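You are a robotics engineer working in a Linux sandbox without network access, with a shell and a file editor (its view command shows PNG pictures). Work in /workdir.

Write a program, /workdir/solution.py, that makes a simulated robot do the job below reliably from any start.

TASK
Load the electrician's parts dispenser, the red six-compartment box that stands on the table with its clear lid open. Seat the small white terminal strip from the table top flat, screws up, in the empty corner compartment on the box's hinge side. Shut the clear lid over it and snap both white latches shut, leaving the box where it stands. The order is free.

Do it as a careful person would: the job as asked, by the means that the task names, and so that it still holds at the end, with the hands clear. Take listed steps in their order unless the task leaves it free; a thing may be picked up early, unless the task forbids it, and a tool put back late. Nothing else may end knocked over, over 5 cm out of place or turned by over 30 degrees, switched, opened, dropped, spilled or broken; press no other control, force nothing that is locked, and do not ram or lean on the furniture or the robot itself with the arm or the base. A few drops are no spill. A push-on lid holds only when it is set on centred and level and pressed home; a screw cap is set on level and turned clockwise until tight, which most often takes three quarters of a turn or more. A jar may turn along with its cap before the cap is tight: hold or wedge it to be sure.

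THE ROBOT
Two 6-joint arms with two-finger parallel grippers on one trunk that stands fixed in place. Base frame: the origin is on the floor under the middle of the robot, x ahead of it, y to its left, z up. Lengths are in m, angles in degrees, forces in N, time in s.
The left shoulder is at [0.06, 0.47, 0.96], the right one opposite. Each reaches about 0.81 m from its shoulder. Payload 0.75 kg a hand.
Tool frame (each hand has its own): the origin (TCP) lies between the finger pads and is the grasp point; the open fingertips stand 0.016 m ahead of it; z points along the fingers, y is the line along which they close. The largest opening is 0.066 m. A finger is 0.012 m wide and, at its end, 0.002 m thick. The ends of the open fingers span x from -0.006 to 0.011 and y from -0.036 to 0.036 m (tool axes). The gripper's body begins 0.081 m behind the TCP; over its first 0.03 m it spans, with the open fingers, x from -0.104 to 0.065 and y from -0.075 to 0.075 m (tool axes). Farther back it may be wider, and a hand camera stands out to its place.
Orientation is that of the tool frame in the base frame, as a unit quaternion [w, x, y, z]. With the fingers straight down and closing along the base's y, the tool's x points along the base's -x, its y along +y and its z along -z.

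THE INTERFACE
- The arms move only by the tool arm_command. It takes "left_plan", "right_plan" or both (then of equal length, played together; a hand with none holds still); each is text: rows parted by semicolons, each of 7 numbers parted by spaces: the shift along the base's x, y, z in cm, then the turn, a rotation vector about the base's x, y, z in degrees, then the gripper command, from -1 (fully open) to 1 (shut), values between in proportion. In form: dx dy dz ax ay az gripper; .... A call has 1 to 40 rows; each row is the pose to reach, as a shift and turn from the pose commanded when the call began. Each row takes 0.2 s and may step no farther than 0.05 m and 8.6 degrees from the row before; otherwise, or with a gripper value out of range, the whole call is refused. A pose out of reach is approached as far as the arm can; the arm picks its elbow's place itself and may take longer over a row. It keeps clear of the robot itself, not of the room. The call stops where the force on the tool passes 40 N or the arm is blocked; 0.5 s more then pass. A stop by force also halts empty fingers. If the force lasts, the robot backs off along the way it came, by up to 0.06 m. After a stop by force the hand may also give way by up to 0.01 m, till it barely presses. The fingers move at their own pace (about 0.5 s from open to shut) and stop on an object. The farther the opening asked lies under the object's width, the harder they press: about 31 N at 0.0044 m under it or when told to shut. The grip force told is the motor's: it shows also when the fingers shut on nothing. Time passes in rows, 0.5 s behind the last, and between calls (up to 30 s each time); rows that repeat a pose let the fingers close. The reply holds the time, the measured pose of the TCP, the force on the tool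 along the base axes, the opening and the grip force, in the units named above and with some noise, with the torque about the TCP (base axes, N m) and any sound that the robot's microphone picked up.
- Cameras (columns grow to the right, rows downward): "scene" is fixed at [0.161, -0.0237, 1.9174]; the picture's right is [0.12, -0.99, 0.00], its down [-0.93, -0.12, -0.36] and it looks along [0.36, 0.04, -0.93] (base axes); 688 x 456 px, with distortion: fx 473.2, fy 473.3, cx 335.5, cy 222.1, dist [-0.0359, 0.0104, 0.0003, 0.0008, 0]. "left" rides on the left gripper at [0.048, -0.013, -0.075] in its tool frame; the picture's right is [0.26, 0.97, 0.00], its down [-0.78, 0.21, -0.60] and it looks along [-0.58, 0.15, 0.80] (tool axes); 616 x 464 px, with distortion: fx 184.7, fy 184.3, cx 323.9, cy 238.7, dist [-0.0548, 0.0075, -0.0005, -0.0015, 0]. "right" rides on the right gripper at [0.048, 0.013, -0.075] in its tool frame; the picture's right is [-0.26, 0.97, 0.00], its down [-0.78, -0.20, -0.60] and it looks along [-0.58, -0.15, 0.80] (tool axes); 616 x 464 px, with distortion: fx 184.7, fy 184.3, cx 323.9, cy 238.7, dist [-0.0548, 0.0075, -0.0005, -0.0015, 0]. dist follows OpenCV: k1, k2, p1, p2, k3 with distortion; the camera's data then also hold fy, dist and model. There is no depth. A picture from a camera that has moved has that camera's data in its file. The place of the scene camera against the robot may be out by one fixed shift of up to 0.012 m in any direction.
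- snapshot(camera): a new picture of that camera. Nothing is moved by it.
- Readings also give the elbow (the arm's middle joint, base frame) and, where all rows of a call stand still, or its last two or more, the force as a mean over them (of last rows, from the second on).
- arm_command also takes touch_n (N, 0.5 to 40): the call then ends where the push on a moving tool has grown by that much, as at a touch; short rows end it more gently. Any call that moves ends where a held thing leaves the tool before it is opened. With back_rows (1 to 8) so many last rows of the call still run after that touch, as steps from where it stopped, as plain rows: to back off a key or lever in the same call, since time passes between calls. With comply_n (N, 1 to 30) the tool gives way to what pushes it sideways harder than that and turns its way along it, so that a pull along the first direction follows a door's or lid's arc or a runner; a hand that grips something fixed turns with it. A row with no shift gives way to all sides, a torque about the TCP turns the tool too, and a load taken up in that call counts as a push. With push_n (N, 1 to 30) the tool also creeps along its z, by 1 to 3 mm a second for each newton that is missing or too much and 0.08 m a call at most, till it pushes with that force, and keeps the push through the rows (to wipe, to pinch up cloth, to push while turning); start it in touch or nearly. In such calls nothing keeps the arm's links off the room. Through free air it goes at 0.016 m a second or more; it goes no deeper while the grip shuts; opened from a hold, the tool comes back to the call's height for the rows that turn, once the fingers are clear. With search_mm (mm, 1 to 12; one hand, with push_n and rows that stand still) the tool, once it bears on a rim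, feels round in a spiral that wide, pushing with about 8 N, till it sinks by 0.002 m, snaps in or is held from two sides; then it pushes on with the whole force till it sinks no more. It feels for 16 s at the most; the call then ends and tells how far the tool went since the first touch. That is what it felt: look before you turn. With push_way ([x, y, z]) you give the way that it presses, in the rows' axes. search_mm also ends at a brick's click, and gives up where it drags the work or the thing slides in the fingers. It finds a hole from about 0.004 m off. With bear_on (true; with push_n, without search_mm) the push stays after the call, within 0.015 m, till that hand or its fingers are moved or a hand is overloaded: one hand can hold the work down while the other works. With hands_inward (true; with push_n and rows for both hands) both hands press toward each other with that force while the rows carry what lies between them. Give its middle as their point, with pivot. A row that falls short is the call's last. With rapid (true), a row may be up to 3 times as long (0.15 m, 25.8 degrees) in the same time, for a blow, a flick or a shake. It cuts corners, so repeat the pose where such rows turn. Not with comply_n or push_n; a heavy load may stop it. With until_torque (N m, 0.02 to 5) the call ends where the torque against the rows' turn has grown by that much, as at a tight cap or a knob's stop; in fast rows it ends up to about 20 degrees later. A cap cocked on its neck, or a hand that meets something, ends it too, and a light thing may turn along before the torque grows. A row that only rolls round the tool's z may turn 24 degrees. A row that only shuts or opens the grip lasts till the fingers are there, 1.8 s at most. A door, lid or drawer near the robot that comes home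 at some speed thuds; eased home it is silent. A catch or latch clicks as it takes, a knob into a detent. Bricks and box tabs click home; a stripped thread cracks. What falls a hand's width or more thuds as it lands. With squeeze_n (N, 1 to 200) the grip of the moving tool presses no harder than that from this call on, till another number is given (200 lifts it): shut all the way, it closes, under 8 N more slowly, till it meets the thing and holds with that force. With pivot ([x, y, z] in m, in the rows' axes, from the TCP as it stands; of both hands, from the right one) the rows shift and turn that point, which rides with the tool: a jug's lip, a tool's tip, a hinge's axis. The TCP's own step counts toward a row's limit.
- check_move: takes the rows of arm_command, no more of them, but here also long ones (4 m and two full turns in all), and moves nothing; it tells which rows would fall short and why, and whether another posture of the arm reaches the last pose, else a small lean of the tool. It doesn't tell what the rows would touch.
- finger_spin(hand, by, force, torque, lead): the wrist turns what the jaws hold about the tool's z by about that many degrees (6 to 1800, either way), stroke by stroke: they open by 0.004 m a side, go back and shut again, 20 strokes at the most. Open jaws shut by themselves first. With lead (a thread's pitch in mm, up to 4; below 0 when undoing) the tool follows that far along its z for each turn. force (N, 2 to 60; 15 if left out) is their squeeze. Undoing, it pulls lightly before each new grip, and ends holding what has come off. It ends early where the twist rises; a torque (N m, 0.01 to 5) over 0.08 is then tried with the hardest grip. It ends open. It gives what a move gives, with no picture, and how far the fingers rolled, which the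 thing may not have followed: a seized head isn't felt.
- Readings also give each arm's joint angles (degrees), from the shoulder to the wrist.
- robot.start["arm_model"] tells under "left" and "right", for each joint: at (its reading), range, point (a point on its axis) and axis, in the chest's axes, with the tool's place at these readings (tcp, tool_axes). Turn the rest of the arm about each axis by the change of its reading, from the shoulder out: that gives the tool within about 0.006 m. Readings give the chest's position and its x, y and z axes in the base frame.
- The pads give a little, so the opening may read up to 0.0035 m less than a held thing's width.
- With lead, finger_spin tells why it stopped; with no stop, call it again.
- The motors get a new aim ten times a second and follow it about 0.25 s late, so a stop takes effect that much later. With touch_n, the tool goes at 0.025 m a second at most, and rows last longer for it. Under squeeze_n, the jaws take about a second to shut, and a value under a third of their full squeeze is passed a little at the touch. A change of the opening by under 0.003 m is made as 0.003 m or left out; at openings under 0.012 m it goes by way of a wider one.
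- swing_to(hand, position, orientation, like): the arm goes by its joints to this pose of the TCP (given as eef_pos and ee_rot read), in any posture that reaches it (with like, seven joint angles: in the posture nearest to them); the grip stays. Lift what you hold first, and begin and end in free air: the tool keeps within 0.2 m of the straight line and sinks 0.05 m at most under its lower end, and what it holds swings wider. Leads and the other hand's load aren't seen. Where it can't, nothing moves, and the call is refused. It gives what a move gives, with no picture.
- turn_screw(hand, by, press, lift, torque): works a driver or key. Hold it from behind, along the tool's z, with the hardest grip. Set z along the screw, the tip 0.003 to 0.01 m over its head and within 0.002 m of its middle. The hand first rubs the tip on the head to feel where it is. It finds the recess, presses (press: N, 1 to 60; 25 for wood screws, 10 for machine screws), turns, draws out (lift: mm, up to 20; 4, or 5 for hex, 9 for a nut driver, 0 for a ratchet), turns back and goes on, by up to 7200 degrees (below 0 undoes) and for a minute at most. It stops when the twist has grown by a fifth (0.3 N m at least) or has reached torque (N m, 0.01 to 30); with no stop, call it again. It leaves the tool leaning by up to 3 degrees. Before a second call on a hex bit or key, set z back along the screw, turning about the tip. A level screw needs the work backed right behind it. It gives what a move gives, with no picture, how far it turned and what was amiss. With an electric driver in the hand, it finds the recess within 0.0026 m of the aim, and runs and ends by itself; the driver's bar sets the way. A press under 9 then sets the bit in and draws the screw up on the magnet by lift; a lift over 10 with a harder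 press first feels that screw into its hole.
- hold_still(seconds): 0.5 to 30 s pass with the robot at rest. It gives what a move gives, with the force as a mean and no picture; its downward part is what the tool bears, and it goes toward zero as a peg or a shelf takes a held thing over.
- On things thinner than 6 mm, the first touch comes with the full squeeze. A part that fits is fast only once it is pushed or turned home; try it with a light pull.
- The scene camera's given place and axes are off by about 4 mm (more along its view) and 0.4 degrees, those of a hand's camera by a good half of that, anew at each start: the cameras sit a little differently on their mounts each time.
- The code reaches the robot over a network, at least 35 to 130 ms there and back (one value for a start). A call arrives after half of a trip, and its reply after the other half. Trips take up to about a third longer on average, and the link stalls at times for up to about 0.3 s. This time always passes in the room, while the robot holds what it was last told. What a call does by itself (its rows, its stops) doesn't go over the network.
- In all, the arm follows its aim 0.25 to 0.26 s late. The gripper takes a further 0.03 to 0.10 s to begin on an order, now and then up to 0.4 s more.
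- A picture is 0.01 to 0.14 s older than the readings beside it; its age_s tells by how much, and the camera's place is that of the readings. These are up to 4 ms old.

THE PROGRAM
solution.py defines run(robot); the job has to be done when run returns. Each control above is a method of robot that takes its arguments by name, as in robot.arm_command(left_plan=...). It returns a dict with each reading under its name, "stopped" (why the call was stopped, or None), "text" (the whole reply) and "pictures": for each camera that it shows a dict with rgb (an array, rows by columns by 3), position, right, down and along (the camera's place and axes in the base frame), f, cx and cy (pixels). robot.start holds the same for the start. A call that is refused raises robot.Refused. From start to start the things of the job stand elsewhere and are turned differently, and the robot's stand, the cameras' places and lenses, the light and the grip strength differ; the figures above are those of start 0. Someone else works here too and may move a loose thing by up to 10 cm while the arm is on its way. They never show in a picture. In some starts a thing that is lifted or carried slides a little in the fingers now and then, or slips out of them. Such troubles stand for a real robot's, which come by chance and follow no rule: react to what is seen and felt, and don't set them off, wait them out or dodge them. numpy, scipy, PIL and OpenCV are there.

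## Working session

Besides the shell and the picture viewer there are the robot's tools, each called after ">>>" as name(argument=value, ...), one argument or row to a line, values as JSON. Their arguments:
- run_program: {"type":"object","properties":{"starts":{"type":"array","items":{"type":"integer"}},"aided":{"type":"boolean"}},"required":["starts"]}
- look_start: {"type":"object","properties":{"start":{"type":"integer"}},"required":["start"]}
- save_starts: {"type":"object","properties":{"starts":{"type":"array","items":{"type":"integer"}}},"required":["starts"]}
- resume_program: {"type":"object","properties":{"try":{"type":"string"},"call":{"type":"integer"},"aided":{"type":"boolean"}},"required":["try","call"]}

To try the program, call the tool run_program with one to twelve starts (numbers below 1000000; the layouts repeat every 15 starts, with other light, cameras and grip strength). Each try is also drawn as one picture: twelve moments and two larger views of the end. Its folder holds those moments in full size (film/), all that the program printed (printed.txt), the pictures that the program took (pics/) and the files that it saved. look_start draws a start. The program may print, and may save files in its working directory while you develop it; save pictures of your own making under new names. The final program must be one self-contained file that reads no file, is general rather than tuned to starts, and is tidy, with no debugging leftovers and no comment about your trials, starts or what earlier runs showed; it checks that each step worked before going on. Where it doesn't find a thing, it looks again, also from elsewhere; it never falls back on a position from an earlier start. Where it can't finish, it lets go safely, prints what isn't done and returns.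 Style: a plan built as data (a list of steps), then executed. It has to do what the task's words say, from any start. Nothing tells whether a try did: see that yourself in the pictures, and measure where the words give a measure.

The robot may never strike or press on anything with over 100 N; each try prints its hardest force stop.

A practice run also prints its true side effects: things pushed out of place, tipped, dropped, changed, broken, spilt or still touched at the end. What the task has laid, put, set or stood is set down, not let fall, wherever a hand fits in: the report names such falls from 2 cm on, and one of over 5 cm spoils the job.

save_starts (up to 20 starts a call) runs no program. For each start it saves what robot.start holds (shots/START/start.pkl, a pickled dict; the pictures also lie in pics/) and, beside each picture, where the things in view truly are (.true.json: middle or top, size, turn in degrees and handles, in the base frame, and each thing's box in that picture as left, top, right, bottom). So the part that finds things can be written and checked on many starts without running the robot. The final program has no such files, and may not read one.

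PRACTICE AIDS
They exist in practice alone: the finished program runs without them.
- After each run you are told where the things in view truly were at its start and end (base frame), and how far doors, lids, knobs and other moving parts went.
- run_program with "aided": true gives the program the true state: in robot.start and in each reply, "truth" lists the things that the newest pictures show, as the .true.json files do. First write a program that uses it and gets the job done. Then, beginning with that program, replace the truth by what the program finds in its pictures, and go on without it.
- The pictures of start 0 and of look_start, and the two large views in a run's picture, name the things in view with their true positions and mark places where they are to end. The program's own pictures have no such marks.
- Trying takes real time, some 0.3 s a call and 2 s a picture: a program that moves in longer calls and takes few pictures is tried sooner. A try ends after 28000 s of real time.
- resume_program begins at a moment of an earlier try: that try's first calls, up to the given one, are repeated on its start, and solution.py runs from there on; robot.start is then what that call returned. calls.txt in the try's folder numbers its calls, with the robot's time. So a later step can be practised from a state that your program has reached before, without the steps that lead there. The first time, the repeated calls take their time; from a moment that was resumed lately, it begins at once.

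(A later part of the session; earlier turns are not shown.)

```bash
cd /workdir; cat src/p2_vision.py
```

```text
# ---------------------------------------------------------------- pictures

Fit = namedtuple('Fit', 'pose agreeing missing')


class View:
    """A picture, balanced for brightness and colour cast, with its camera."""

    def __init__(self, picture):
        rgb = np.asarray(picture['rgb'], np.float32)
        light = rgb.mean(2)
        grey = (np.ptp(rgb, axis=2) < .4 * light) & (light > np.percentile(light, 55))
        self.rgb = rgb * (165 / np.median(rgb[grey], axis=0))
        self.red, self.green, self.blue = (self.rgb[..., k].copy() for k in range(3))
        self.size = np.array(light.shape[::-1])
        axes = np.array([picture['right'], picture['down'], picture['along']], float).T
        left, _, right = np.linalg.svd(axes)
        self.camera = Pose(picture['position'], left @ right)
        self.focal = np.array([picture['f'], picture.get('fy', picture['f'])], float)
        self.centre = np.array([picture['cx'], picture['cy']], float)
        self.distortion = np.array(picture.get('dist', np.zeros(5)), float)

    def project(self, points):
        local = self.camera.inverse() @ points
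        x, y = (np.clip(local[..., k] / np.maximum(local[..., 2], 1e-3), -3, 3) for k in (0, 1))
        k1, k2, p1, p2, k3 = self.distortion
        r = x * x + y * y
        scale = 1 + r * (k1 + r * (k2 + r * k3))
        return self.centre + self.focal * np.stack(
            [x * scale + 2 * p1 * x * y + p2 * (r + 2 * x * x),
             y * scale + 2 * p2 * x * y + p1 * (r + 2 * y * y)], -1)

    def rays(self, pixels):
        ideal = (np.asarray(pixels, float).reshape(-1, 1, 2) - self.centre) / self.focal
        flat = cv2.undistortPoints(ideal, np.eye(3), self.distortion).reshape(-1, 2)
        return np.c_[flat, np.ones(len(flat))] @ self.camera.R.T

    def shows(self, pixels):
        return ((pixels > 4) & (pixels < self.size - 5)).all(-1)

    def at(self, image, points):
        return sample(image, self.project(points))

    def on_finger(self, pixels):
        red = sample(self.red, pixels)
        return (red < 90) & (red - sample(self.green, pixels) < 12)

    def normals(self, points, along, outward):
        """Pixels of edge points, and the edges' outward normals in the picture."""
        pixels = self.project(points)
        normals = (self.project(points + along * 1e-3) - pixels) @ [[0, -1], [1, 0]]
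        normals /= np.linalg.norm(normals, axis=1, keepdims=True) + 1e-9
        side = ((self.project(points + outward * 1e-3) - pixels) * normals).sum(1)
        return pixels, normals * np.sign(side)[:, None]


def sample(image, pixels):
    return map_coordinates(image, [pixels[..., 1], pixels[..., 0]], order=1, mode='nearest')


def peak_offsets(profiles, index):
    """Where each profile's peak lies between its samples."""
    rows, index = np.arange(len(index)), np.clip(index, 1, profiles.shape[1] - 2)
    a, b, c = (profiles[rows, index + k] for k in (-1, 0, 1))
    return index + np.clip((a - c) / (2 * (a - 2 * b + c) - 1e-9), -1, 1)


def solve_pose(pose, residuals, noise, prior, spread):
    """One robust Gauss-Newton step toward small residuals, held near a prior pose."""
    steps = np.repeat([1e-4, .05], 3)
    start = residuals(pose)
    slopes = np.stack([(residuals(pose.nudged(e * steps)) - start) / (e @ steps) for e in np.eye(6)], 1)
    pull, offset, change = np.diag(np.asarray(spread, float) ** -2), prior.change_to(pose), np.zeros(6)
    for _ in range(6):
        weights = 1 / (noise ** 2 + (start + slopes @ change) ** 2) / 4
        change = -np.linalg.solve(slopes.T @ (slopes * weights[:, None]) + pull,
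                                  slopes.T @ (weights * start) + pull @ offset)
    return pose.nudged(change)


# ---------------------------------------------------------------- the hand camera's mount

def finger_outline():
    """Points on the outline of the open fingers, the edges' directions and ways out of the finger."""
    edges, half = [], FULL_OPENING / 2
    for s in (-1, 1):
        edges += [([x, s * half, TIP[2]], [1, 0, 0], [0, 0, 1]) for x in np.linspace(0, .005, 6)]
        for start, along, outward in (([-.0022, s * half, TIP[2]], [-.366, s * .102, -1], [-1, 0, 0]),
                                      ([.007, s * (half + .0042), TIP[2]], [.21, s * .4, -1], [1, 0, 0])):
            edges += [(start + d * np.array(along), along, outward) for d in np.linspace(.003, .022, 10)]
    return (np.array(column, float) for column in zip(*edges))


def measure_mount(view, tool):
    """How far the camera sits from its given place (tool frame), told by the open fingers; or None."""
    points, along, _ = finger_outline()
    inside = np.c_[np.full(len(points), TIP[0]), np.sign(points[:, 1]) * .034, np.full(len(points), .004)]
    points, light = tool @ points, view.rgb.mean(2)
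    pixels, normals = view.normals(points, along @ tool.R.T, points - tool @ inside)
    across, deep = np.arange(-.008, .0081, .001), np.arange(-.014, .0141, .002)
    shifts = np.array(list(itertools.product(across, across, deep))) @ view.camera.R.T
    trials = view.project(points - shifts[:, None])
    contrast = sample(light, trials + 2.5 * normals) - sample(light, trials - 2.5 * normals)
    shift = shifts[np.clip(contrast, -20, 60).sum(1).argmax()]
    for reach in (3, 2, 2):
        pixels, span = view.project(points - shift), np.arange(-reach - 1.5, reach + 1.51, .25)
        profiles = sample(light, pixels[:, None] + normals[:, None] * span[:, None])
        rises = gaussian_filter(profiles[:, 8:] - profiles[:, :-8], (0, 2))
        found = pixels + normals * (span[4] + .25 * peak_offsets(rises, rises.argmax(1)))[:, None]
        clear = rises.max(1) > 8
        if clear.sum() < 35:
            return None
        fit = least_squares(lambda mm: ((view.project(points - mm / 1e3) - found) * normals).sum(1)[clear],
                            shift * 1e3, loss='cauchy', f_scale=.4)
        shift = fit.x / 1e3
    return shift @ tool.R if (abs(fit.fun) < .5).sum() >= 42 else None


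# ---------------------------------------------------------------- finding the box

RIM, FOOT, INNER = range(3)


def box_edges():
    """Points on the box's edges, with their outward normals and kinds."""
    edges = []

    def add(start, end, normal, kind):
        count = int(norm(np.subtract(end, start)) / .003) + 1
        edges.extend((point, normal, kind) for point in np.linspace(start, end, count))

    x, y = BOX_X - .007, BOX_Y - .007
    add([BOX_X, -.038, 0], [BOX_X, .038, 0], [1, 0, 0], RIM)
    add([-BOX_X, -y, 0], [-BOX_X, y, 0], [-1, 0, 0], RIM)
    for s in (-1, 1):
        add([BOX_X, s * .082, 0], [BOX_X, s * y, 0], [1, 0, 0], RIM)
        add([-x, s * BOX_Y, 0], [x, s * BOX_Y, 0], [0, s, 0], RIM)
        foot_x, foot_y = s * (BOX_X - .0008), s * (BOX_Y - .0008)
        add([foot_x, -y, -BOX_HEIGHT], [foot_x, y, -BOX_HEIGHT], [s, 0, 0], FOOT)
        add([-x, foot_y, -BOX_HEIGHT], [x, foot_y, -BOX_HEIGHT], [0, s, 0], FOOT)
        for a, b in ((-y, -DIVIDER_Y - .005), (-DIVIDER_Y + .005, DIVIDER_Y - .005), (DIVIDER_Y + .005, y)):
            add([s * DIVIDER, a, -.0005], [s * DIVIDER, b, -.0005], [s, 0, 0], INNER)
            add([s * (BOX_X - WALL), a, 0], [s * (BOX_X - WALL), b, 0], [-s, 0, 0], INNER)
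        for a, b in ((-x, -.005), (.005, x)):
            for line in (s * DIVIDER - DIVIDER_Y, s * DIVIDER + DIVIDER_Y):
                add([a, line, -.0005], [b, line, -.0005], [0, s, 0], INNER)
            add([a, s * (BOX_Y - WALL), 0], [b, s * (BOX_Y - WALL), 0], [0, -s, 0], INNER)
    return [np.array(column, float) for column in zip(*edges)]


BOX_EDGES = box_edges()


def visible_edges(view, box):
    """The edge points that stand out against something else as seen from this camera."""
    points, outward, kinds = BOX_EDGES
    sight = box.inverse() @ view.camera.p - points
    facing = (sight * outward).sum(1) / np.linalg.norm(sight, axis=1)
    pixels, normals = view.normals(box @ points, np.cross(UP, outward) @ box.R.T, outward @ box.R.T)
    keep = np.where(kinds == FOOT, facing > .03, facing < 0) & view.shows(pixels)
    keep &= (box @ points - view.camera.p) @ view.camera.R[:, 2] > .02
    return points[keep], kinds[keep], pixels[keep], normals[keep]


def match_edges(view, kinds, pixels, normals, reach):
    """Seek, across each edge, the place where the red falls off."""
    span = np.arange(-reach - 2, reach + 2.01, .5)
    across = pixels[:, None] + normals[:, None] * span[:, None]
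    red, green = sample(view.red, across), sample(view.green, across)
    excess = red - green
    redness = excess / (red + green + 10)
    inside, outside, fall = redness[:, 1:-7], redness[:, 8:], excess[:, 3:-5] - excess[:, 5:-3]
    outline = (outside < .55 * inside) & (outside < .2) & (green[:, 8:] > 45)
    merit = fall * (inside > .12) * np.where(kinds[:, None] == INNER, outside > .08, outline)
    best = (np.minimum(merit, 30 + .1 * merit) * (1 - .3 * abs(span[4:-4]) / reach)).argmax(1)
    found = pixels + normals * (span[4] + .5 * peak_offsets(fall, best))[:, None]
    return found, merit[np.arange(len(best)), best] > 5


def refine_box(view, guess, reaches):
    """The box pose that fits the picture's edges; how many edge points agree, and how many are missing."""
    box = guess
    for reach in reaches:
        points, kinds, pixels, normals = visible_edges(view, box)
        found, good = match_edges(view, kinds, pixels, normals, reach)
        if good.sum() < 20:
            return Fit(guess, 0, len(good))

        def residuals(pose):
            return ((view.project(pose @ points[good]) - found[good]) * normals[good]).sum(1)

        box = solve_pose(box, residuals, .25 * reach, guess, [.03] * 3 + [6] * 3)
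    agree = good & (abs(((view.project(box @ points) - found) * normals).sum(1)) < 1)
    return Fit(box, agree.sum(), (~agree & ~view.on_finger(pixels)).sum())


def best_box(fits, needed):
    fits = [fit for fit in fits if fit.agreeing >= max(needed, fit.missing)]
    return max(fits, key=lambda fit: fit.agreeing - fit.missing / 2).pose if fits else None


def track_box(view, guess):
    """The box near where it is expected, or None."""
    _, _, pixels, normals = visible_edges(view, guess)
    if len(pixels) < 40:
        return None
    down, right = np.gradient(gaussian_filter(np.clip(view.red - view.green, 0, 110), 2))
    shifts = np.array(list(itertools.product(np.arange(-60., 61, 3), repeat=2)))
    trials = pixels + shifts[:, None]
    scores = -(sample(right, trials) * normals[:, 0] + sample(down, trials) * normals[:, 1]).sum(1)
    guesses = [guess]
    for _ in range(4):
        shift = shifts[scores.argmax()]
        scores[np.linalg.norm(shifts - shift, axis=1) < 10] = -np.inf
        expected, seen = view.rays([pixels.mean(0), pixels.mean(0) + shift])
        swivel = turn(unit(np.cross(expected, seen) + 1e-12) * angle_between(expected, seen))
        guesses.append(Pose(view.camera.p, swivel) @ guess.shifted(-view.camera.p))
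    fits = [refine_box(view, pose, (14, 10, 7, 5, 3, 3, 2, 2)) for pose in guesses]
    return best_box(fits + [refine_box(view, guess, (5, 3, 2, 2))], 45)


def hinge_side_merit(view, box):
    """High where the red hinge lugs lie on the +x side and the white latches on the -x side."""
    ys = [s * LATCH_Y + d for s in (-1, 1) for d in (-.008, 0, .008)]
    lugs = view.at(view.red - view.green, box @ [[BOX_X + .004, y, 0] for y in ys]).mean()
    plates = max(view.at(view.blue, box @ [latch_point(y, angle, -.004) for y in ys]).mean()
                 for angle in (0, 20, 45))
    return lugs + plates


def search_box(view):
    """The box anywhere in a picture taken from above, or None."""
    excess = view.red - view.green - np.maximum(view.green - view.blue, 0)
    mask = (gaussian_filter(excess, 1) > 6 + .07 * (view.red + view.green)).astype(np.uint8)
    mask = cv2.morphologyEx(mask, cv2.MORPH_CLOSE, np.ones((7, 7)))
    blobs = cv2.findContours(mask, cv2.RETR_EXTERNAL, cv2.CHAIN_APPROX_SIMPLE)[0]
    fits = []
    for blob in sorted(blobs, key=cv2.contourArea)[-4:]:
        rays = view.rays(cv2.convexHull(blob))
        if cv2.contourArea(blob) < 600 or rays[:, 2].max() > -.1:
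            continue
        middle, sides, angle = cv2.minAreaRect((rays[:, :2] / -rays[:, 2:]).astype(np.float32))
        yaw = angle + (90 if sides[0] > sides[1] else 0)
        for length, flip in itertools.product((1, 1.05, 1.1), (0, 180)):
            drop = 2 * BOX_Y * length / max(sides)
            guess = Pose(view.camera.p + drop * np.r_[middle, -1], about('z', yaw + flip))
            fits.append(refine_box(view, guess, (9, 7, 5, 4, 3, 2, 2)))
    box = best_box(fits, 120)
    if box is None:
        return None
    box = max((box, box @ Pose(R=about('z', 180))), key=lambda pose: hinge_side_merit(view, pose))
    tilted = [box @ Pose(R=turn([x, y, 0])) for x, y in ((0, 0), (8, 0), (-8, 0), (0, 12), (0, -12))]
    return best_box([refine_box(view, pose, (3, 2, 2, 2)) for pose in tilted], 120)


def latch_point(y, angle, inward):
    """A point on the top of a latch's plate, in the box frame."""
    return np.array([LATCH_X, y, LATCH_Z]) + about('y', -angle) @ [inward, 0, PLATE_RADIUS]


# ---------------------------------------------------------------- finding the strip

GRID = .0015


def spots(image):
    """What stands out at the scale of a screw, in a top view."""
    return cv2.GaussianBlur(image, (0, 0), .0016 / GRID) - cv2.GaussianBlur(image, (0, 0), .004 / GRID)


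def screw_pattern():
    x, y = np.meshgrid(np.arange(-22, 23) * GRID, np.arange(-8, 9) * GRID)
    pattern = spots(sum(np.exp(-((x - a) / .0035) ** 2 - ((y - b) / .0042) ** 2) for a, b, _ in SCREWS))
    return (pattern / norm(pattern)).astype(np.float32)


def brass(view):
    """An image in which the screw heads stand out from near by."""
    return np.log((np.minimum(view.red, view.green) + 20) / (view.blue + 20))


def towers(view):
    """An image in which the white screw towers stand out from afar."""
    return np.log(view.red + view.green + 30) + np.clip(brass(view), 0, .4)


def match_strip(view, image, plane, reach, heights=(0,), yaws=range(0, 180, 5)):
    """Scores and poses of the pattern of screws in an image, on or near a plane; the best first."""
    half, pattern, matches = int((reach + .035) / GRID), screw_pattern(), []
    span = np.arange(-half, half + 1) * GRID
    for height in heights:
        pixels = view.project(plane @ np.stack(np.meshgrid(span, span, [height]), -1)[:, :, 0])
        top = cv2.remap(image, pixels.astype(np.float32), None, cv2.INTER_LINEAR)
        top = (np.tanh(10 * spots(top)) * view.shows(pixels)).astype(np.float32)
        for yaw in yaws:
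            turned = cv2.warpAffine(top, cv2.getRotationMatrix2D((half, half), yaw, 1), top.shape)
            energy = (cv2.blur(turned * turned, pattern.shape[::-1]) + .01) * pattern.size
            _, score, _, (i, j) = cv2.minMaxLoc(cv2.filter2D(turned, -1, pattern) / np.sqrt(energy))
            matches.append((score, plane @ Pose(R=about('z', yaw)) @ Pose([span[i], span[j], height])))
    return sorted(matches, key=lambda match: -match[0])


def refine_strip(view, guess):
    """The strip pose that fits the screw heads, how many agree, and how many are plainly missing."""
    image, strip = brass(view), guess
    span = np.arange(-.004, .0041, .0004)
    patch = np.array([[x, y, 0] for x in span for y in span if np.hypot(x, y) < .0041])
    for noise in (.8, .4, .2, .1, .1):
        points = strip @ (SCREWS[:, None] + patch)
        values = view.at(image, points)
        low, high = np.percentile(values, 20, axis=1), values.max(1)
        weights = np.maximum(values - (.6 * low + .4 * high)[:, None], 1e-6)
        found = view.project((points * weights[..., None]).sum(1) / weights.sum(1)[:, None])
        good = (high - low > max(.08, .4 * np.percentile(high - low, 70))) & view.shows(found)
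        if good.sum() < 6:
            return Fit(guess, 0, len(good))

        def residuals(pose):
            return (view.project(pose @ SCREWS[good]) - found[good]).ravel()

        strip = solve_pose(strip, residuals, noise, guess, [.02] * 3 + [6] * 3)
    agree = good & (np.linalg.norm(view.project(strip @ SCREWS) - found, axis=1) < 1)
    return Fit(strip, agree.sum(), (~agree & (view.on_finger(view.project(points)).mean(1) < .3)).sum())


def track_strip(view, guess, reach, yaws=range(0, 180, 5), needed=10):
    """The strip, screws up, near where a hand camera expects it; or None."""
    matches = match_strip(view, brass(view), guess, reach, np.arange(-.024, .025, .008), yaws)
    strip = max((refine_strip(view, pose) for _, pose in matches[:4]), key=lambda fit: fit.agreeing).pose
    fits = [refine_strip(view, strip @ Pose([k * PITCH, 0, 0])) for k in (0, -1, 1, -2, 2)]
    strip, agreeing, missing = max(fits, key=lambda fit: fit.agreeing - fit.missing)
    if agreeing < needed or missing > 1:
        return None
    return strip if strip.R[:, 0] @ guess.R[:, 0] > 0 else strip @ Pose(R=about('z', 180))
```

```bash
cd /workdir; cat src/p3_arm.py src/p4_grasp.py
```

```text
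# ---------------------------------------------------------------- the arms

UPPER_ARM, FOREARM, HAND, ELBOW_OFFSET = .3059, .3, .1997, 11.31
JOINT_RANGE = np.array([[-170, -100, 2, -174, 6, -174], [170, 68, 160, 174, 125, 174]])
SPARE_A_DEGREE = .0015
FOLDED = [-15, 85, 0, 110]
STIFFNESS = np.array([4, 4, 4, 1, 1.5, 1])  # N m a degree
DEAD_BAND = np.array([.05, .12, .12, .1, .12, .2])


class Arm:
    """An arm with its gripper and camera. Its soft joints are aimed ahead of their goals."""

    def __init__(self, robot, side):
        self.robot, self.side = robot, side
        self.mirror = np.array([-1, 1, 1, -1, 1, -1]) if side == 'left' else np.ones(6)
        self.shoulder = np.array([.06, -.47 * self.mirror[0], .96])
        self.read(robot.start)
        self.home, self.opening = self.pose, FULL_OPENING
        self.aim, self.load, self.trim = self.joints(self.pose), np.zeros(6), np.zeros((2, 6))
        self.camera = self.pose.inverse() @ View(robot.start['pictures'][side]).camera
        self.mount = np.zeros(3)

    def read(self, reply):
        rotation = Rotation.from_quat(np.roll(reply[self.side + '_ee_rot'], -1))
        self.pose = Pose(reply[self.side + '_eef_pos'], rotation.as_matrix())
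        self.width = reply[self.side + '_gripper_width']
        self.heard = str(reply.get('heard', ''))

    def place(self, joints):
        """The tool pose at these joint angles."""
        base, shoulder, elbow, roll, bend, spin = joints * self.mirror
        upper = about('z', base) @ about('y', shoulder + ELBOW_OFFSET)
        fore = about('z', base) @ about('y', shoulder + elbow)
        R = fore @ about('z', roll) @ about('y', bend) @ about('z', spin)
        return Pose(self.shoulder + UPPER_ARM * upper[:, 2] + FOREARM * fore[:, 2] + HAND * R[:, 2], R)

    def joints(self, pose):
        """The joint angles for a tool pose, with the elbow up."""
        wrist = pose @ (-HAND * UP) - self.shoulder
        base, slope, span = heading(wrist), angle_between(wrist, UP), norm(wrist)
        upper = slope - corner(UPPER_ARM, span, FOREARM)
        fore = slope + corner(FOREARM, span, UPPER_ARM)
        R = (about('z', base) @ about('y', fore)).T @ pose.R
        return self.mirror * [base, upper - ELBOW_OFFSET, fore - upper + ELBOW_OFFSET,
                              heading(R[:, 2]), angle_between(R[:, 2], UP), heading([-R[2, 0], R[2, 1]])]

    def spare(self, poses):
        """The reach that is left over as the arm goes through poses; below 0 if it cannot."""
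        length = UPPER_ARM + FOREARM - .001 - max(norm(pose @ (-HAND * UP) - self.shoulder) for pose in poses)
        if length < 0:
            return length
        joints = np.array([self.joints(pose) for pose in poses])
        if (abs(np.diff(joints, axis=0)) > 120).any():
            return -1.
        return min(length, SPARE_A_DEGREE * np.minimum(joints - JOINT_RANGE[0], JOINT_RANGE[1] - joints).min())

    def lead(self, joints, way):
        """How far each joint's aim has to lie from its goal, for sag and for friction."""
        radius = norm((self.place(joints).p - self.shoulder)[:2])
        sag = np.array([0, -.3 - 1.85 * radius, -.55, 0, 0, 0])
        friction = np.array([.18, .35 + 1.3 * radius, .45, .17, .3, .3])
        return sag + way * friction + (way < 0) * self.trim[0] + (way > 0) * self.trim[1]

    def pressing(self, joints, force):
        """The further change of aim that makes the tool press down with a force."""
        heights = np.array([self.place(joints + change).p[2] for change in .01 * np.eye(6)])
        return -force * (heights - self.place(joints).p[2]) / np.radians(.01) / STIFFNESS

    def follow(self, path, opening=None, step=.02, press=0, rest=0, free=True):
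        """Go through poses. With free, nothing is touched, so what is missed trims the lead."""
        poses = route([self.pose, *path], step)
        if self.spare(poses[1:]) < 0:
            raise Trouble('a pose is out of reach')
        self.opening = self.opening if opening is None else opening
        aim, passed, way = self.aim - self.load, self.joints(self.pose), np.zeros(6)
        self.load, rows = self.pressing(passed, press), [self.place(self.aim)]
        for goal in map(self.joints, poses[1:]):
            moves = abs(goal - passed) > DEAD_BAND
            way, passed = np.where(moves, np.sign(goal - passed), way), np.where(moves, goal, passed)
            aim = np.where(way != 0, goal + self.lead(goal, way), aim)
            rows += rows[-1].steps_to(self.place(aim + self.load), step + .012, 8)
        self.play(rows + rows[-1:] * rest)
        if free:
            miss = .6 * np.clip(goal - self.joints(self.pose), -.6, .6)
            self.trim = np.clip(self.trim + miss * [way < 0, way > 0], -1, 1)

    def play(self, rows):
        """Send rows of poses; the first is the pose that is commanded now."""
        grip = 1 - 2 * self.opening / FULL_OPENING
        for first in range(0, len(rows) - 1, 40):
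            start, *part = rows[first:first + 41]
            changes = (start.change_to(row) * [100, 100, 100, 1, 1, 1] for row in part)
            plan = ';'.join(' '.join(f'{value:.3f}' for value in (*change, grip)) for change in changes)
            reply = self.robot.arm_command(**{self.side + '_plan': plan})
            self.read(reply)
            if reply['stopped']:
                joints = self.joints(self.pose)
                self.aim, self.load = joints + self.lead(joints, np.zeros(6)), np.zeros(6)
                raise Trouble(f'the {self.side} arm was stopped: {reply["stopped"]}')
            self.aim = self.joints(part[-1])

    def grip(self, opening):
        self.opening = opening
        self.play([self.place(self.aim)] * 5)

    def swing(self, joints):
        aim = joints + self.lead(joints, np.zeros(6))
        pose = self.place(aim)
        reply = self.robot.swing_to(hand=self.side, position=pose.p.tolist(), like=np.insert(aim, 2, 0).tolist(),
                                    orientation=np.roll(Rotation.from_matrix(pose.R).as_quat(), 1).tolist())
        self.read(reply)
        self.aim, self.load = aim, np.zeros(6)
        if reply['stopped']:
            raise Trouble(f'the {self.side} arm was stopped: {reply["stopped"]}')

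    def folded(self, pose):
        joints = self.joints(pose)
        return np.array([joints[0], *FOLDED, joints[5]])

    def travel(self, pose):
        """Go to a far pose by way of the folded posture, high and near the robot."""
        if self.spare([pose]) < 0:
            raise Trouble('a pose is out of reach')
        for joints in (self.folded(self.pose), self.folded(pose), self.joints(pose)):
            if abs(joints - self.joints(self.pose)).max() > 5:
                self.swing(joints)

    def park(self):
        if norm(self.pose.p - self.home.p) > .03:
            self.travel(self.home)

    def lower(self, poses):
        """Go down through poses till something stops the hand."""
        for pose in poses:
            self.follow([pose], free=False)
            if self.pose.p[2] - pose.p[2] > .005:
                return

    def look(self):
        view = View(self.robot.snapshot(camera=self.side)['pictures'][self.side])
        self.pose = view.camera @ self.camera.inverse()
        view.camera = view.camera.shifted(self.pose.R @ self.mount)
        return view

    def calibrate(self):
        """Measure how the camera sits, turning the hand till the open fingers show against something light."""
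        for bend, spin in ((0, 0), (30, 0), (15, 70), (15, -70), (50, 0), (30, 140), (30, -140)):
            if bend:
                self.swing(self.folded(self.home) * [1, 1, 1, 1, 1, 0] + [0, 0, 0, 0, -bend, spin])
            change = measure_mount(self.look(), self.pose)
            if change is not None:
                self.mount = self.mount + change
                return
        raise Trouble(f'the {self.side} camera does not show the fingers clearly')


# ---------------------------------------------------------------- choosing grasps

HOVER, GRASP_HEIGHT, GRASP_AHEAD, NOSE_UP = .1, .004, .018, 9
GRASP_OPENING, AMPLE = .04, .02
STRIP_MIDDLE = np.array([0, 0, -STRIP_HEIGHT / 2])
STRIP_CORNERS = np.array(list(itertools.product((-.03, 0, .03), (-.009, .009), (-STRIP_HEIGHT, 0))))
BOX_BLOCKS = np.array([[[-BOX_X, -BOX_Y, -.05], [.075, BOX_Y, 0]],
                       [[-.098, -.076, -.03], [-BOX_X, .076, .006]],
                       [[.066, -BOX_Y, 0], [.08, BOX_Y, LID_LENGTH]]])


def gripper_hull(opening):
    """Points on the fingers, their rail and the cameras, in the tool frame."""
    points = []
    for s in (-1, 1):
        for depth in np.arange(0, .076, .015):
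            y = s * (opening / 2 + min(.003 + .4 * depth, .027))
            points += [[TIP[0] + k * min(.0046 + .35 * depth, .028), y, TIP[2] - depth] for k in (-1, 1)]
        points += itertools.product((-.018, .018), (s * .05, s * .075), (-.075, -.098))
        points += [[x, s * .021, z] for x, z in ((.066, -.082), (.05, -.066), (-.05, -.095),
                                                 (-.08, -.096), (-.104, -.102), (-.107, -.13))]
    return np.array(points)


def clearance(box, poses, points):
    """How near to the box and its open lid some points come as they ride through poses."""
    local = box.inverse() @ np.concatenate([pose @ points for pose in poses])
    outside = np.maximum(np.maximum(BOX_BLOCKS[:, :1] - local, local - BOX_BLOCKS[:, 1:]), 0)
    return np.linalg.norm(outside, axis=2).min()


class Grasp:
    """A way to hold the strip: across its width (side 0 or 180) or end to end (side 90 or 270)."""

    def __init__(self, arm, side, tilt, ahead=0.):
        self.arm, self.side, self.tilt = arm, side, tilt
        self.opening, self.width = (FULL_OPENING, STRIP_LENGTH) if side % 180 else (GRASP_OPENING, STRIP_WIDTH)
        height = GRASP_HEIGHT - STRIP_HEIGHT + .0046 * abs(np.sin(np.radians(tilt)))
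        self.tool = Pose(R=about('z', side)) @ tool_at([ahead, 0, height], leaning(0, tilt))
        self.hull = gripper_hull(self.opening)

    def margin(self, box, strip):
        """The reach and room to spare as the hand comes to the strip and leaves it."""
        poses = [(strip @ self.tool).backed(k * HOVER) for k in (0, .3, .6, 1)]
        spare = self.arm.spare(poses)
        if spare < 0:
            return spare
        low, high = self.arm.joints(poses[-1]), self.arm.folded(poses[-1])
        poses += [self.arm.place(low + k * (high - low)) for k in (.12, .24, .36)]
        return min(spare, clearance(box, poses, self.hull) - .003, AMPLE)

    def carrying_margin(self, box, way):
        """The reach and room to spare as the hand takes the strip along a way."""
        strips = route(way, .02)
        tools = [strip @ self.tool for strip in strips]
        return min(self.arm.spare(tools), clearance(box, tools, self.hull) - .003,
                   clearance(box, strips, STRIP_CORNERS) - .002)


def over_cell(arm, box, point, middle, azimuth, spare=0.):
    """The steepest tool pose, clear of the lid, that brings the strip's middle to a point of the box."""
    hull = gripper_hull(STRIP_WIDTH)
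    for tilt in np.arange(34, 50, .5):
        tool = tool_at(point, leaning(azimuth, tilt), middle)
        if (tool @ hull)[:, 0].max() < HINGE[0] - .004 and arm.spare([box @ tool]) > spare:
            return box @ tool
    return None


def seatings(arm, box, cell):
    """The best azimuths for the strip across the cell, each with its tilt and its tool pose above."""
    middle, found = Grasp(arm, 0, 38 - NOSE_UP, GRASP_AHEAD).tool.inverse() @ STRIP_MIDDLE, []
    for azimuth in range(-50, -29, 2):
        low, high = (over_cell(arm, box, cell + height * UP, middle, azimuth, .002) for height in (-.02, .025))
        if low and high:
            tilt = angle_between(low.R[:, 2], -box.R[:, 2])
            found.append((tilt + .08 * (azimuth + 41) ** 2, azimuth, tilt, high))
    return [seating[1:] for seating in sorted(found) if seating[0] < min(found)[0] + 3]


def seating_grasp(arm, box, strip, options):
    """The best grasp with which the strip can go straight into the cell: merit, grasp and azimuth."""
    best = 0, None, None
    for (azimuth, tilt, above), side, change in itertools.product(options, (0, 180), (0, 3, -3, 6)):
        grasp = Grasp(arm, side, tilt - NOSE_UP + change, GRASP_AHEAD)
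        tool = strip @ grasp.tool
        merit = grasp.margin(box, strip) * (1 - .03 * abs(change))
        if merit > best[0] and abs(wrap(heading(tool.R[:, 0]) - heading(above.R[:, 0]))) < 75:
            lifting = grasp.carrying_margin(box, [strip, strip.shifted(-HOVER * tool.R[:, 2])])
            if lifting > .004 and arm.spare(route([tool.backed(HOVER), above.backed(.02)], .03)) > 0:
                best = merit, grasp, azimuth
    return best


def staging_places(arm, box, height, options):
    """Poses on the table close beside the box from which the strip can go into the cell, with merits."""
    for x, y, offset in itertools.product((-.07, -.095, -.12), (-.16, -.185, -.21, -.23), (-30, -18, 18, 30)):
        point = np.r_[(box @ [x, y, -BOX_HEIGHT])[:2], height]
        place = Pose(point, about('z', heading(point - arm.shoulder) + offset))
        merit = seating_grasp(arm, box, place, options)[0]
        if merit > .006:
            yield merit - .03 * np.hypot(x, y), place


def staging_move(grasps, box, strip, places):
    """One of these grasps, and a way just over the table, that take the strip to one of these places."""
    moves = []
    for grasp, margin in [(grasp, grasp.margin(box, strip)) for grasp in grasps]:
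        for (merit, place), flip in itertools.product(places if margin > 0 else [], (0, 180)):
            end = Pose(place.p, about('z', heading(place.R[:, 0]) + flip - heading(strip.R[:, 0])) @ strip.R)
            spare = min(grasp.arm.spare([end @ grasp.tool]), AMPLE)
            if spare > .003:
                awkward = .0002 * abs(grasp.tilt) + .015 * (grasp.width > STRIP_WIDTH)
                moves.append((merit + 2 * margin + spare - awkward, grasp, end))
    for lift in (.016, .075):
        found = []
        for merit, grasp, end in sorted(moves, key=lambda move: -move[0])[:100]:
            way = [strip, strip.shifted(lift * UP), end.shifted(lift * UP), end]
            margin = min(grasp.margin(box, end), grasp.carrying_margin(box, way))
            if margin > .002:
                found.append((merit + 2 * margin, grasp, way))
        if found:
            return max(found, key=lambda move: move[0])[1:]
    raise Trouble('no way was found to take the strip to the box')
```

```bash
cd /workdir; cat src/p5_job.py; cat dev/wrap.py dev/build.sh
```

```text
# ---------------------------------------------------------------- the job

class Job:
    """The robot, and what is known of the things so far."""

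    def __init__(self, robot):
        self.robot = robot
        self.left, self.right = Arm(robot, 'left'), Arm(robot, 'right')
        self.box = self.strip = self.cell = self.seatings = self.azimuth = self.hold = None

    def overview(self):
        self.left.park()
        self.right.park()
        return View(self.robot.snapshot(camera='scene')['pictures']['scene'])

    def see_box(self, arm):
        view = arm.look()
        box = track_box(view, self.box)
        if box is None:
            raise Trouble('the box is not where it was')
        self.box = box
        return view

    def see_strip(self, arm, reach):
        yaws = range(0, 180, 5) if reach > .02 else (-5, 0, 5)
        self.strip = track_strip(arm.look(), self.strip, reach, yaws, 8)
        if self.strip is None:
            raise Trouble('the strip is not where it was')


def contents(view, box, side):
    """How much of something other than red plastic shows in a corner on the hinge side."""
    span = np.linspace(-.024, .024, 25)
    floor = [[CELL_X + x, side * CELL_Y + y, FLOOR + .005] for x in span for y in span]
    return np.percentile(view.at(view.green - .4 * view.red, box @ floor), 98)


def find_box(job):
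    view = job.overview()
    job.box = search_box(view)
    if job.box is None:
        raise Trouble('the box was not found')
    side = min((-1, 1), key=lambda side: contents(view, job.box, side))
    job.cell = np.array([CELL_X, side * CELL_Y - .0015, 0])


def choose_corner(job):
    arm, point = job.left, job.box @ job.cell
    arm.travel(tool_at(point + .03 * UP, leaning(heading(point - arm.shoulder) - 8, 38)).backed(.06))
    job.see_box(arm)
    job.seatings = seatings(arm, job.box, job.cell)
    if not job.seatings:
        raise Trouble('the empty corner is out of reach')


def find_strip(job):
    if job.strip is None:
        view = job.overview()
        score, strip = match_strip(view, towers(view), Pose(job.box.p - .034 * UP), .42)[0]
        if score < .55:
            raise Trouble('the strip was not found')
        job.strip = strip


def hover(job, grasp):
    """Bring the open hand over the strip and see where it lies now."""
    arm, pose = grasp.arm, (job.strip @ grasp.tool).backed(HOVER)
    (job.right if arm is job.left else job.left).park()
    if abs(arm.joints(pose) - arm.joints(arm.pose)).max() > 30:
        arm.travel(pose)
    arm.follow([pose], FULL_OPENING)
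    job.see_strip(arm, .05)


def take(job, grasp):
    """Come down on the strip, looking as the hand nears, and close on it."""
    arm = grasp.arm
    for back in (.05, .025, 0):
        if grasp.margin(job.box, job.strip) < -.001:
            raise Trouble('the strip cannot be taken this way')
        arm.follow([(job.strip @ grasp.tool).backed(back)], grasp.opening, step=.012)
        job.see_strip(arm, .015)
    arm.grip(0)
    job.hold = arm.pose.inverse() @ job.strip
    feel_strip(arm, grasp.width)


def feel_strip(arm, width):
    if not width - .005 < arm.width < width + .003:
        raise Trouble('the strip is not in the fingers')


def stage_strip(job):
    """Unless the left hand can take it to the box as it lies, set the strip down where it can."""
    if seating_grasp(job.left, job.box, job.strip, job.seatings)[0] > .008:
        return
    places = list(staging_places(job.left, job.box, job.strip.p[2], job.seatings))
    grasps = [Grasp(arm, side, tilt) for arm in (job.right, job.left)
              for side in (0, 180, 90, 270) for tilt in range(-35, 46, 5)]
    grasp, _ = staging_move(grasps, job.box, job.strip, places)
    hover(job, grasp)
    grasps = [other for other in grasps if (other.arm, other.side) == (grasp.arm, grasp.side)]
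    places = [(merit, Pose([*place.p[:2], job.strip.p[2]], place.R)) for merit, place in places]
    grasp, way = staging_move(grasps, job.box, job.strip, places)
    arm = grasp.arm
    hover(job, grasp)
    take(job, grasp)
    arm.follow([strip @ grasp.tool for strip in way[1:3]])
    feel_strip(arm, grasp.width)
    end = way[-1] @ grasp.tool
    arm.lower(end.shifted(height * UP) for height in np.arange(.012, -.03, -.004))
    job.strip = arm.pose @ job.hold
    arm.follow([arm.pose], free=False)
    arm.grip(grasp.opening)
    arm.follow([arm.pose.backed(HOVER)])
    job.see_strip(arm, .03)
    job.strip = Pose(job.strip.p, about('z', heading(job.strip.R[:, 0])))


def pick_strip(job):
    for _ in range(2):
        _, grasp, job.azimuth = seating_grasp(job.left, job.box, job.strip, job.seatings)
        if grasp is None:
            raise Trouble('the strip lies awkwardly for the left hand')
        hover(job, grasp)
    take(job, grasp)


def seat_strip(job):
    arm = job.left

    def aim(height):
        pose = over_cell(arm, job.box, job.cell + height * UP, job.hold @ STRIP_MIDDLE, job.azimuth)
        if pose is None:
            raise Trouble('the empty corner is out of reach')
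        return pose

    def look():
        feel_strip(arm, STRIP_WIDTH)
        view = job.see_box(arm)
        strip = track_strip(view, arm.pose @ job.hold, .01, (0,), 6)
        if strip is not None:
            job.hold = arm.pose.inverse() @ strip

    arm.follow([arm.pose.backed(HOVER), aim(.03).backed(.025)])
    for height in (.03, .02, .012):
        look()
        arm.follow([aim(height)], step=.008)
    look()
    arm.lower(aim(height) for height in np.arange(.004, -.04, -.004))
    look()
    arm.follow([arm.pose], free=False)
    arm.grip(STRIP_WIDTH + .007)
    arm.look()
    job.strip = arm.pose @ job.hold
    arm.follow([arm.pose.backed(.07)], step=.01)
    job.see_box(arm)


def lid_pose(box, angle, lift=0., y=.085):
    """The tool pose with the fingers on either side of the lid's left edge, the lid at this angle."""
    lid = box @ Pose(HINGE, about('y', angle))
    along = box.R @ leaning(-68, 68)[:, 2]
    across = unit(np.cross(along, np.cross(along, lid.R[:, 2])))
    return tool_at(lid @ [-.115, y, lift], np.c_[np.cross(across, along), across, along])


def shut_lid(job):
    arm = job.left
    arm.grip(.044)
    arm.travel(lid_pose(job.box, 92).backed(.07))
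    for back in (.06, .035):
        job.see_box(arm)
        arm.follow([lid_pose(job.box, 92).backed(back)])
    job.see_box(arm)
    arm.follow([lid_pose(job.box, 92)], step=.01)
    arm.follow([lid_pose(job.box, angle) for angle in (88, 84, 80)], .024, step=.01, free=False)
    for start, end in ((75, 55), (50, 30), (25, 15), (12, 5)):
        job.see_box(arm)
        arm.follow([lid_pose(job.box, angle, .0135) for angle in np.linspace(start, end, 5)], step=.01, free=False)
    job.see_box(arm)
    arm.follow([lid_pose(job.box, 5, .0135, .125)], step=.005, free=False)
    arm.follow([arm.pose.shifted([-.03, .02, .08])])


def latch_pose(box, side, lean, opening):
    """The tool pose with one fingertip on the shut lid and the other ahead of a latch's plate."""
    R = box.R @ about('y', -lean) @ about('x', -27) @ leaning(-90, 0)
    return tool_at(box @ [-.044, side * LATCH_Y, .003], R, TIP_CORNER - [0, opening / 2, 0])


def snap_latch(job, side):
    arm = job.left
    arm.grip(FULL_OPENING)
    pose = latch_pose(job.box, side, 25, FULL_OPENING).backed(.06)
    if abs(arm.joints(pose) - arm.joints(arm.pose)).max() > 30:
        arm.travel(pose)
    for back in (.06, .03, .008):
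        arm.follow([latch_pose(job.box, side, 25, FULL_OPENING).backed(back)], step=.01)
        job.see_box(arm)
    for press in (0, 4):
        arm.follow([latch_pose(job.box, side, 25, FULL_OPENING)], step=.004, press=press, free=False)
    job.see_box(arm)
    for lean, opening, press in ((25, .058, 6), (21, .055, 6), (17, .052, 6), (14, .049, 10), (12, .046, 14), (10, .043, 14)):
        arm.follow([latch_pose(job.box, side, lean, opening)], opening, press=press, rest=1, free=False)
    for opening in (.04, .037, .034):
        if 'click' in arm.heard:
            break
        arm.follow([latch_pose(job.box, side, 9, .041)], opening, press=14, rest=2, free=False)
    clicked = 'click' in arm.heard
    arm.grip(.05)
    arm.follow([arm.pose], free=False)
    arm.follow([arm.pose.backed(.04)], step=.01)
    job.see_box(arm)
    if not clicked:
        raise Trouble('the latch did not click')


PLAN = [lambda job: (job.left.calibrate(), job.right.calibrate()), find_box, find_strip, choose_corner, stage_strip, pick_strip, seat_strip, shut_lid,
        lambda job: snap_latch(job, -1), lambda job: snap_latch(job, 1), Job.overview]


def run(robot):
    job = Job(robot)
    for step in PLAN:
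        step(job)


# ======== development wrapper
import pickle, time, traceback, sys
np.set_printoptions(precision=4, suppress=True, linewidth=200)
LOG = []; TRUTH = {}; JOB = []
def _where():
    return '>'.join([f.name for f in traceback.extract_stack() if f.filename == __file__ and f.name not in ('run', 'call', '_where', 'w', '<lambda>', '<genexpr>', 'play', '<module>')][-4:])
def _truth():
    T = TRUTH; out = ''
    try:
        l, r, lid = (T['wiring compartment box ' + n] for n in ('left latch', 'right latch', 'lid'))
        Y = unit(np.array(l['pivot']) - r['pivot']); m = (np.array(l['pivot']) + r['pivot']) / 2; d = np.array(lid['pivot']) - m
        X = unit(d - Y * (d @ Y)); R = np.c_[X, Y, np.cross(X, Y)] @ about('y', 7.9); B = Pose(m + R @ [.0695, 0, .018], R)
        out += f" | box {B.p.round(3)} {turn_of(R).round(1)} ang {lid['now']},{l['now']},{r['now']}"
        s = T['terminal strip']; out += f" strip {np.array(s['centre'])} inbox {((B.inverse() @ s['centre']) * 1000).round()} y{s['yaw']} t{s['tilt']}"
    except KeyError: pass
    return out
class Proxy:
    def __init__(s, robot): s.r = robot; s.start = robot.start; s.n = 0; s.last = ''; s.note(robot.start)
    def note(s, rep):
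        for x in rep.get('truth') or []: TRUTH[x['name']] = x
    def __getattr__(s, name):
        f = getattr(s.r, name)
        if not callable(f) or name == 'Refused': return f
        def call(**kw):
            rep = f(**kw); s.n += 1; s.note(rep); d = dict(rep); d['kw'] = kw; d['n'] = s.n
            if JOB: d['job'] = {k: (v.p, v.R) for k, v in vars(JOB[0]).items() if isinstance(v, Pose)}; d['mounts'] = {a.side: [a.mount] for a in (JOB[0].left, JOB[0].right)}
            LOG.append((_where(), d))
            if name != 'snapshot':
                h = kw.get('hand') or [k for k in kw if k.endswith('_plan')][0][:-5]; t = _truth()
                print(s.n, _where(), h[0], rep['time_s'], np.array(rep[h + '_eef_pos']), 'w', rep[h + '_gripper_width'], rep[h + '_gripper_force'], 'Fz', rep[h + '_contact_force'][2], rep['stopped'] or '', rep.get('heard') or '', t if t != s.last else ''); s.last = t
            return rep
        return call
def _spy(name, show):
    f = globals()[name]
    def w(*a, **k):
        t = time.process_time(); r = f(*a, **k); print('     ', name, str(show(r, *a)).replace('array', '').replace(' ', ''), '%.1fs' % (time.process_time() - t)); return r
    globals()[name] = w
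def _d(a, b): return None if b is None else ((a.change_to(b) * [1e3, 1e3, 1e3, 1, 1, 1]).round(1))
_spy('track_box', lambda r, v, g: r and (_d(g, r), np.array(refine_box(v, r, (2,))[1:]), turn_of(r.R).round(1)))
_spy('track_strip', lambda r, v, g, *a: r and (_d(g, r), np.array(refine_strip(v, r)[1:]), 'inbox', ((JOB[0].box.inverse() @ r @ STRIP_MIDDLE) * 1000).round(1)))
_spy('measure_mount', lambda r, *a: None if r is None else (r * 1000).round(1))
_spy('seatings', lambda r, *a: [(x[0], round(x[1], 1)) for x in r])
_spy('staging_move', lambda r, *a: (r[0].arm.side, r[0].side, r[0].tilt, r[1][-1].p, round(heading(r[1][-1].R[:, 0]))))
_spy('contents', lambda r, *a: round(r, 1))
_follow = Arm.follow
def w(s, path, *a, **k):
    _follow(s, path, *a, **k); print('         miss', _d(path[-1], s.pose), 'q', s.joints(s.pose).round())
Arm.follow = w
_init = Job.__init__
def w(s, robot): _init(s, robot); JOB.append(s)
Job.__init__ = w
_run = run
def run(robot):
    try: _run(Proxy(robot))
    except Exception: traceback.print_exc(file=sys.stdout)
    finally: pickle.dump(LOG, open('log.pkl', 'wb'))
#!/bin/bash
cat /workdir/src/p*.py > /workdir/solution.py
[ "$1" = final ] || cat /workdir/dev/wrap.py "$@" >> /workdir/solution.py
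python3 -c "import ast;ast.parse(open('/workdir/solution.py').read())"
```

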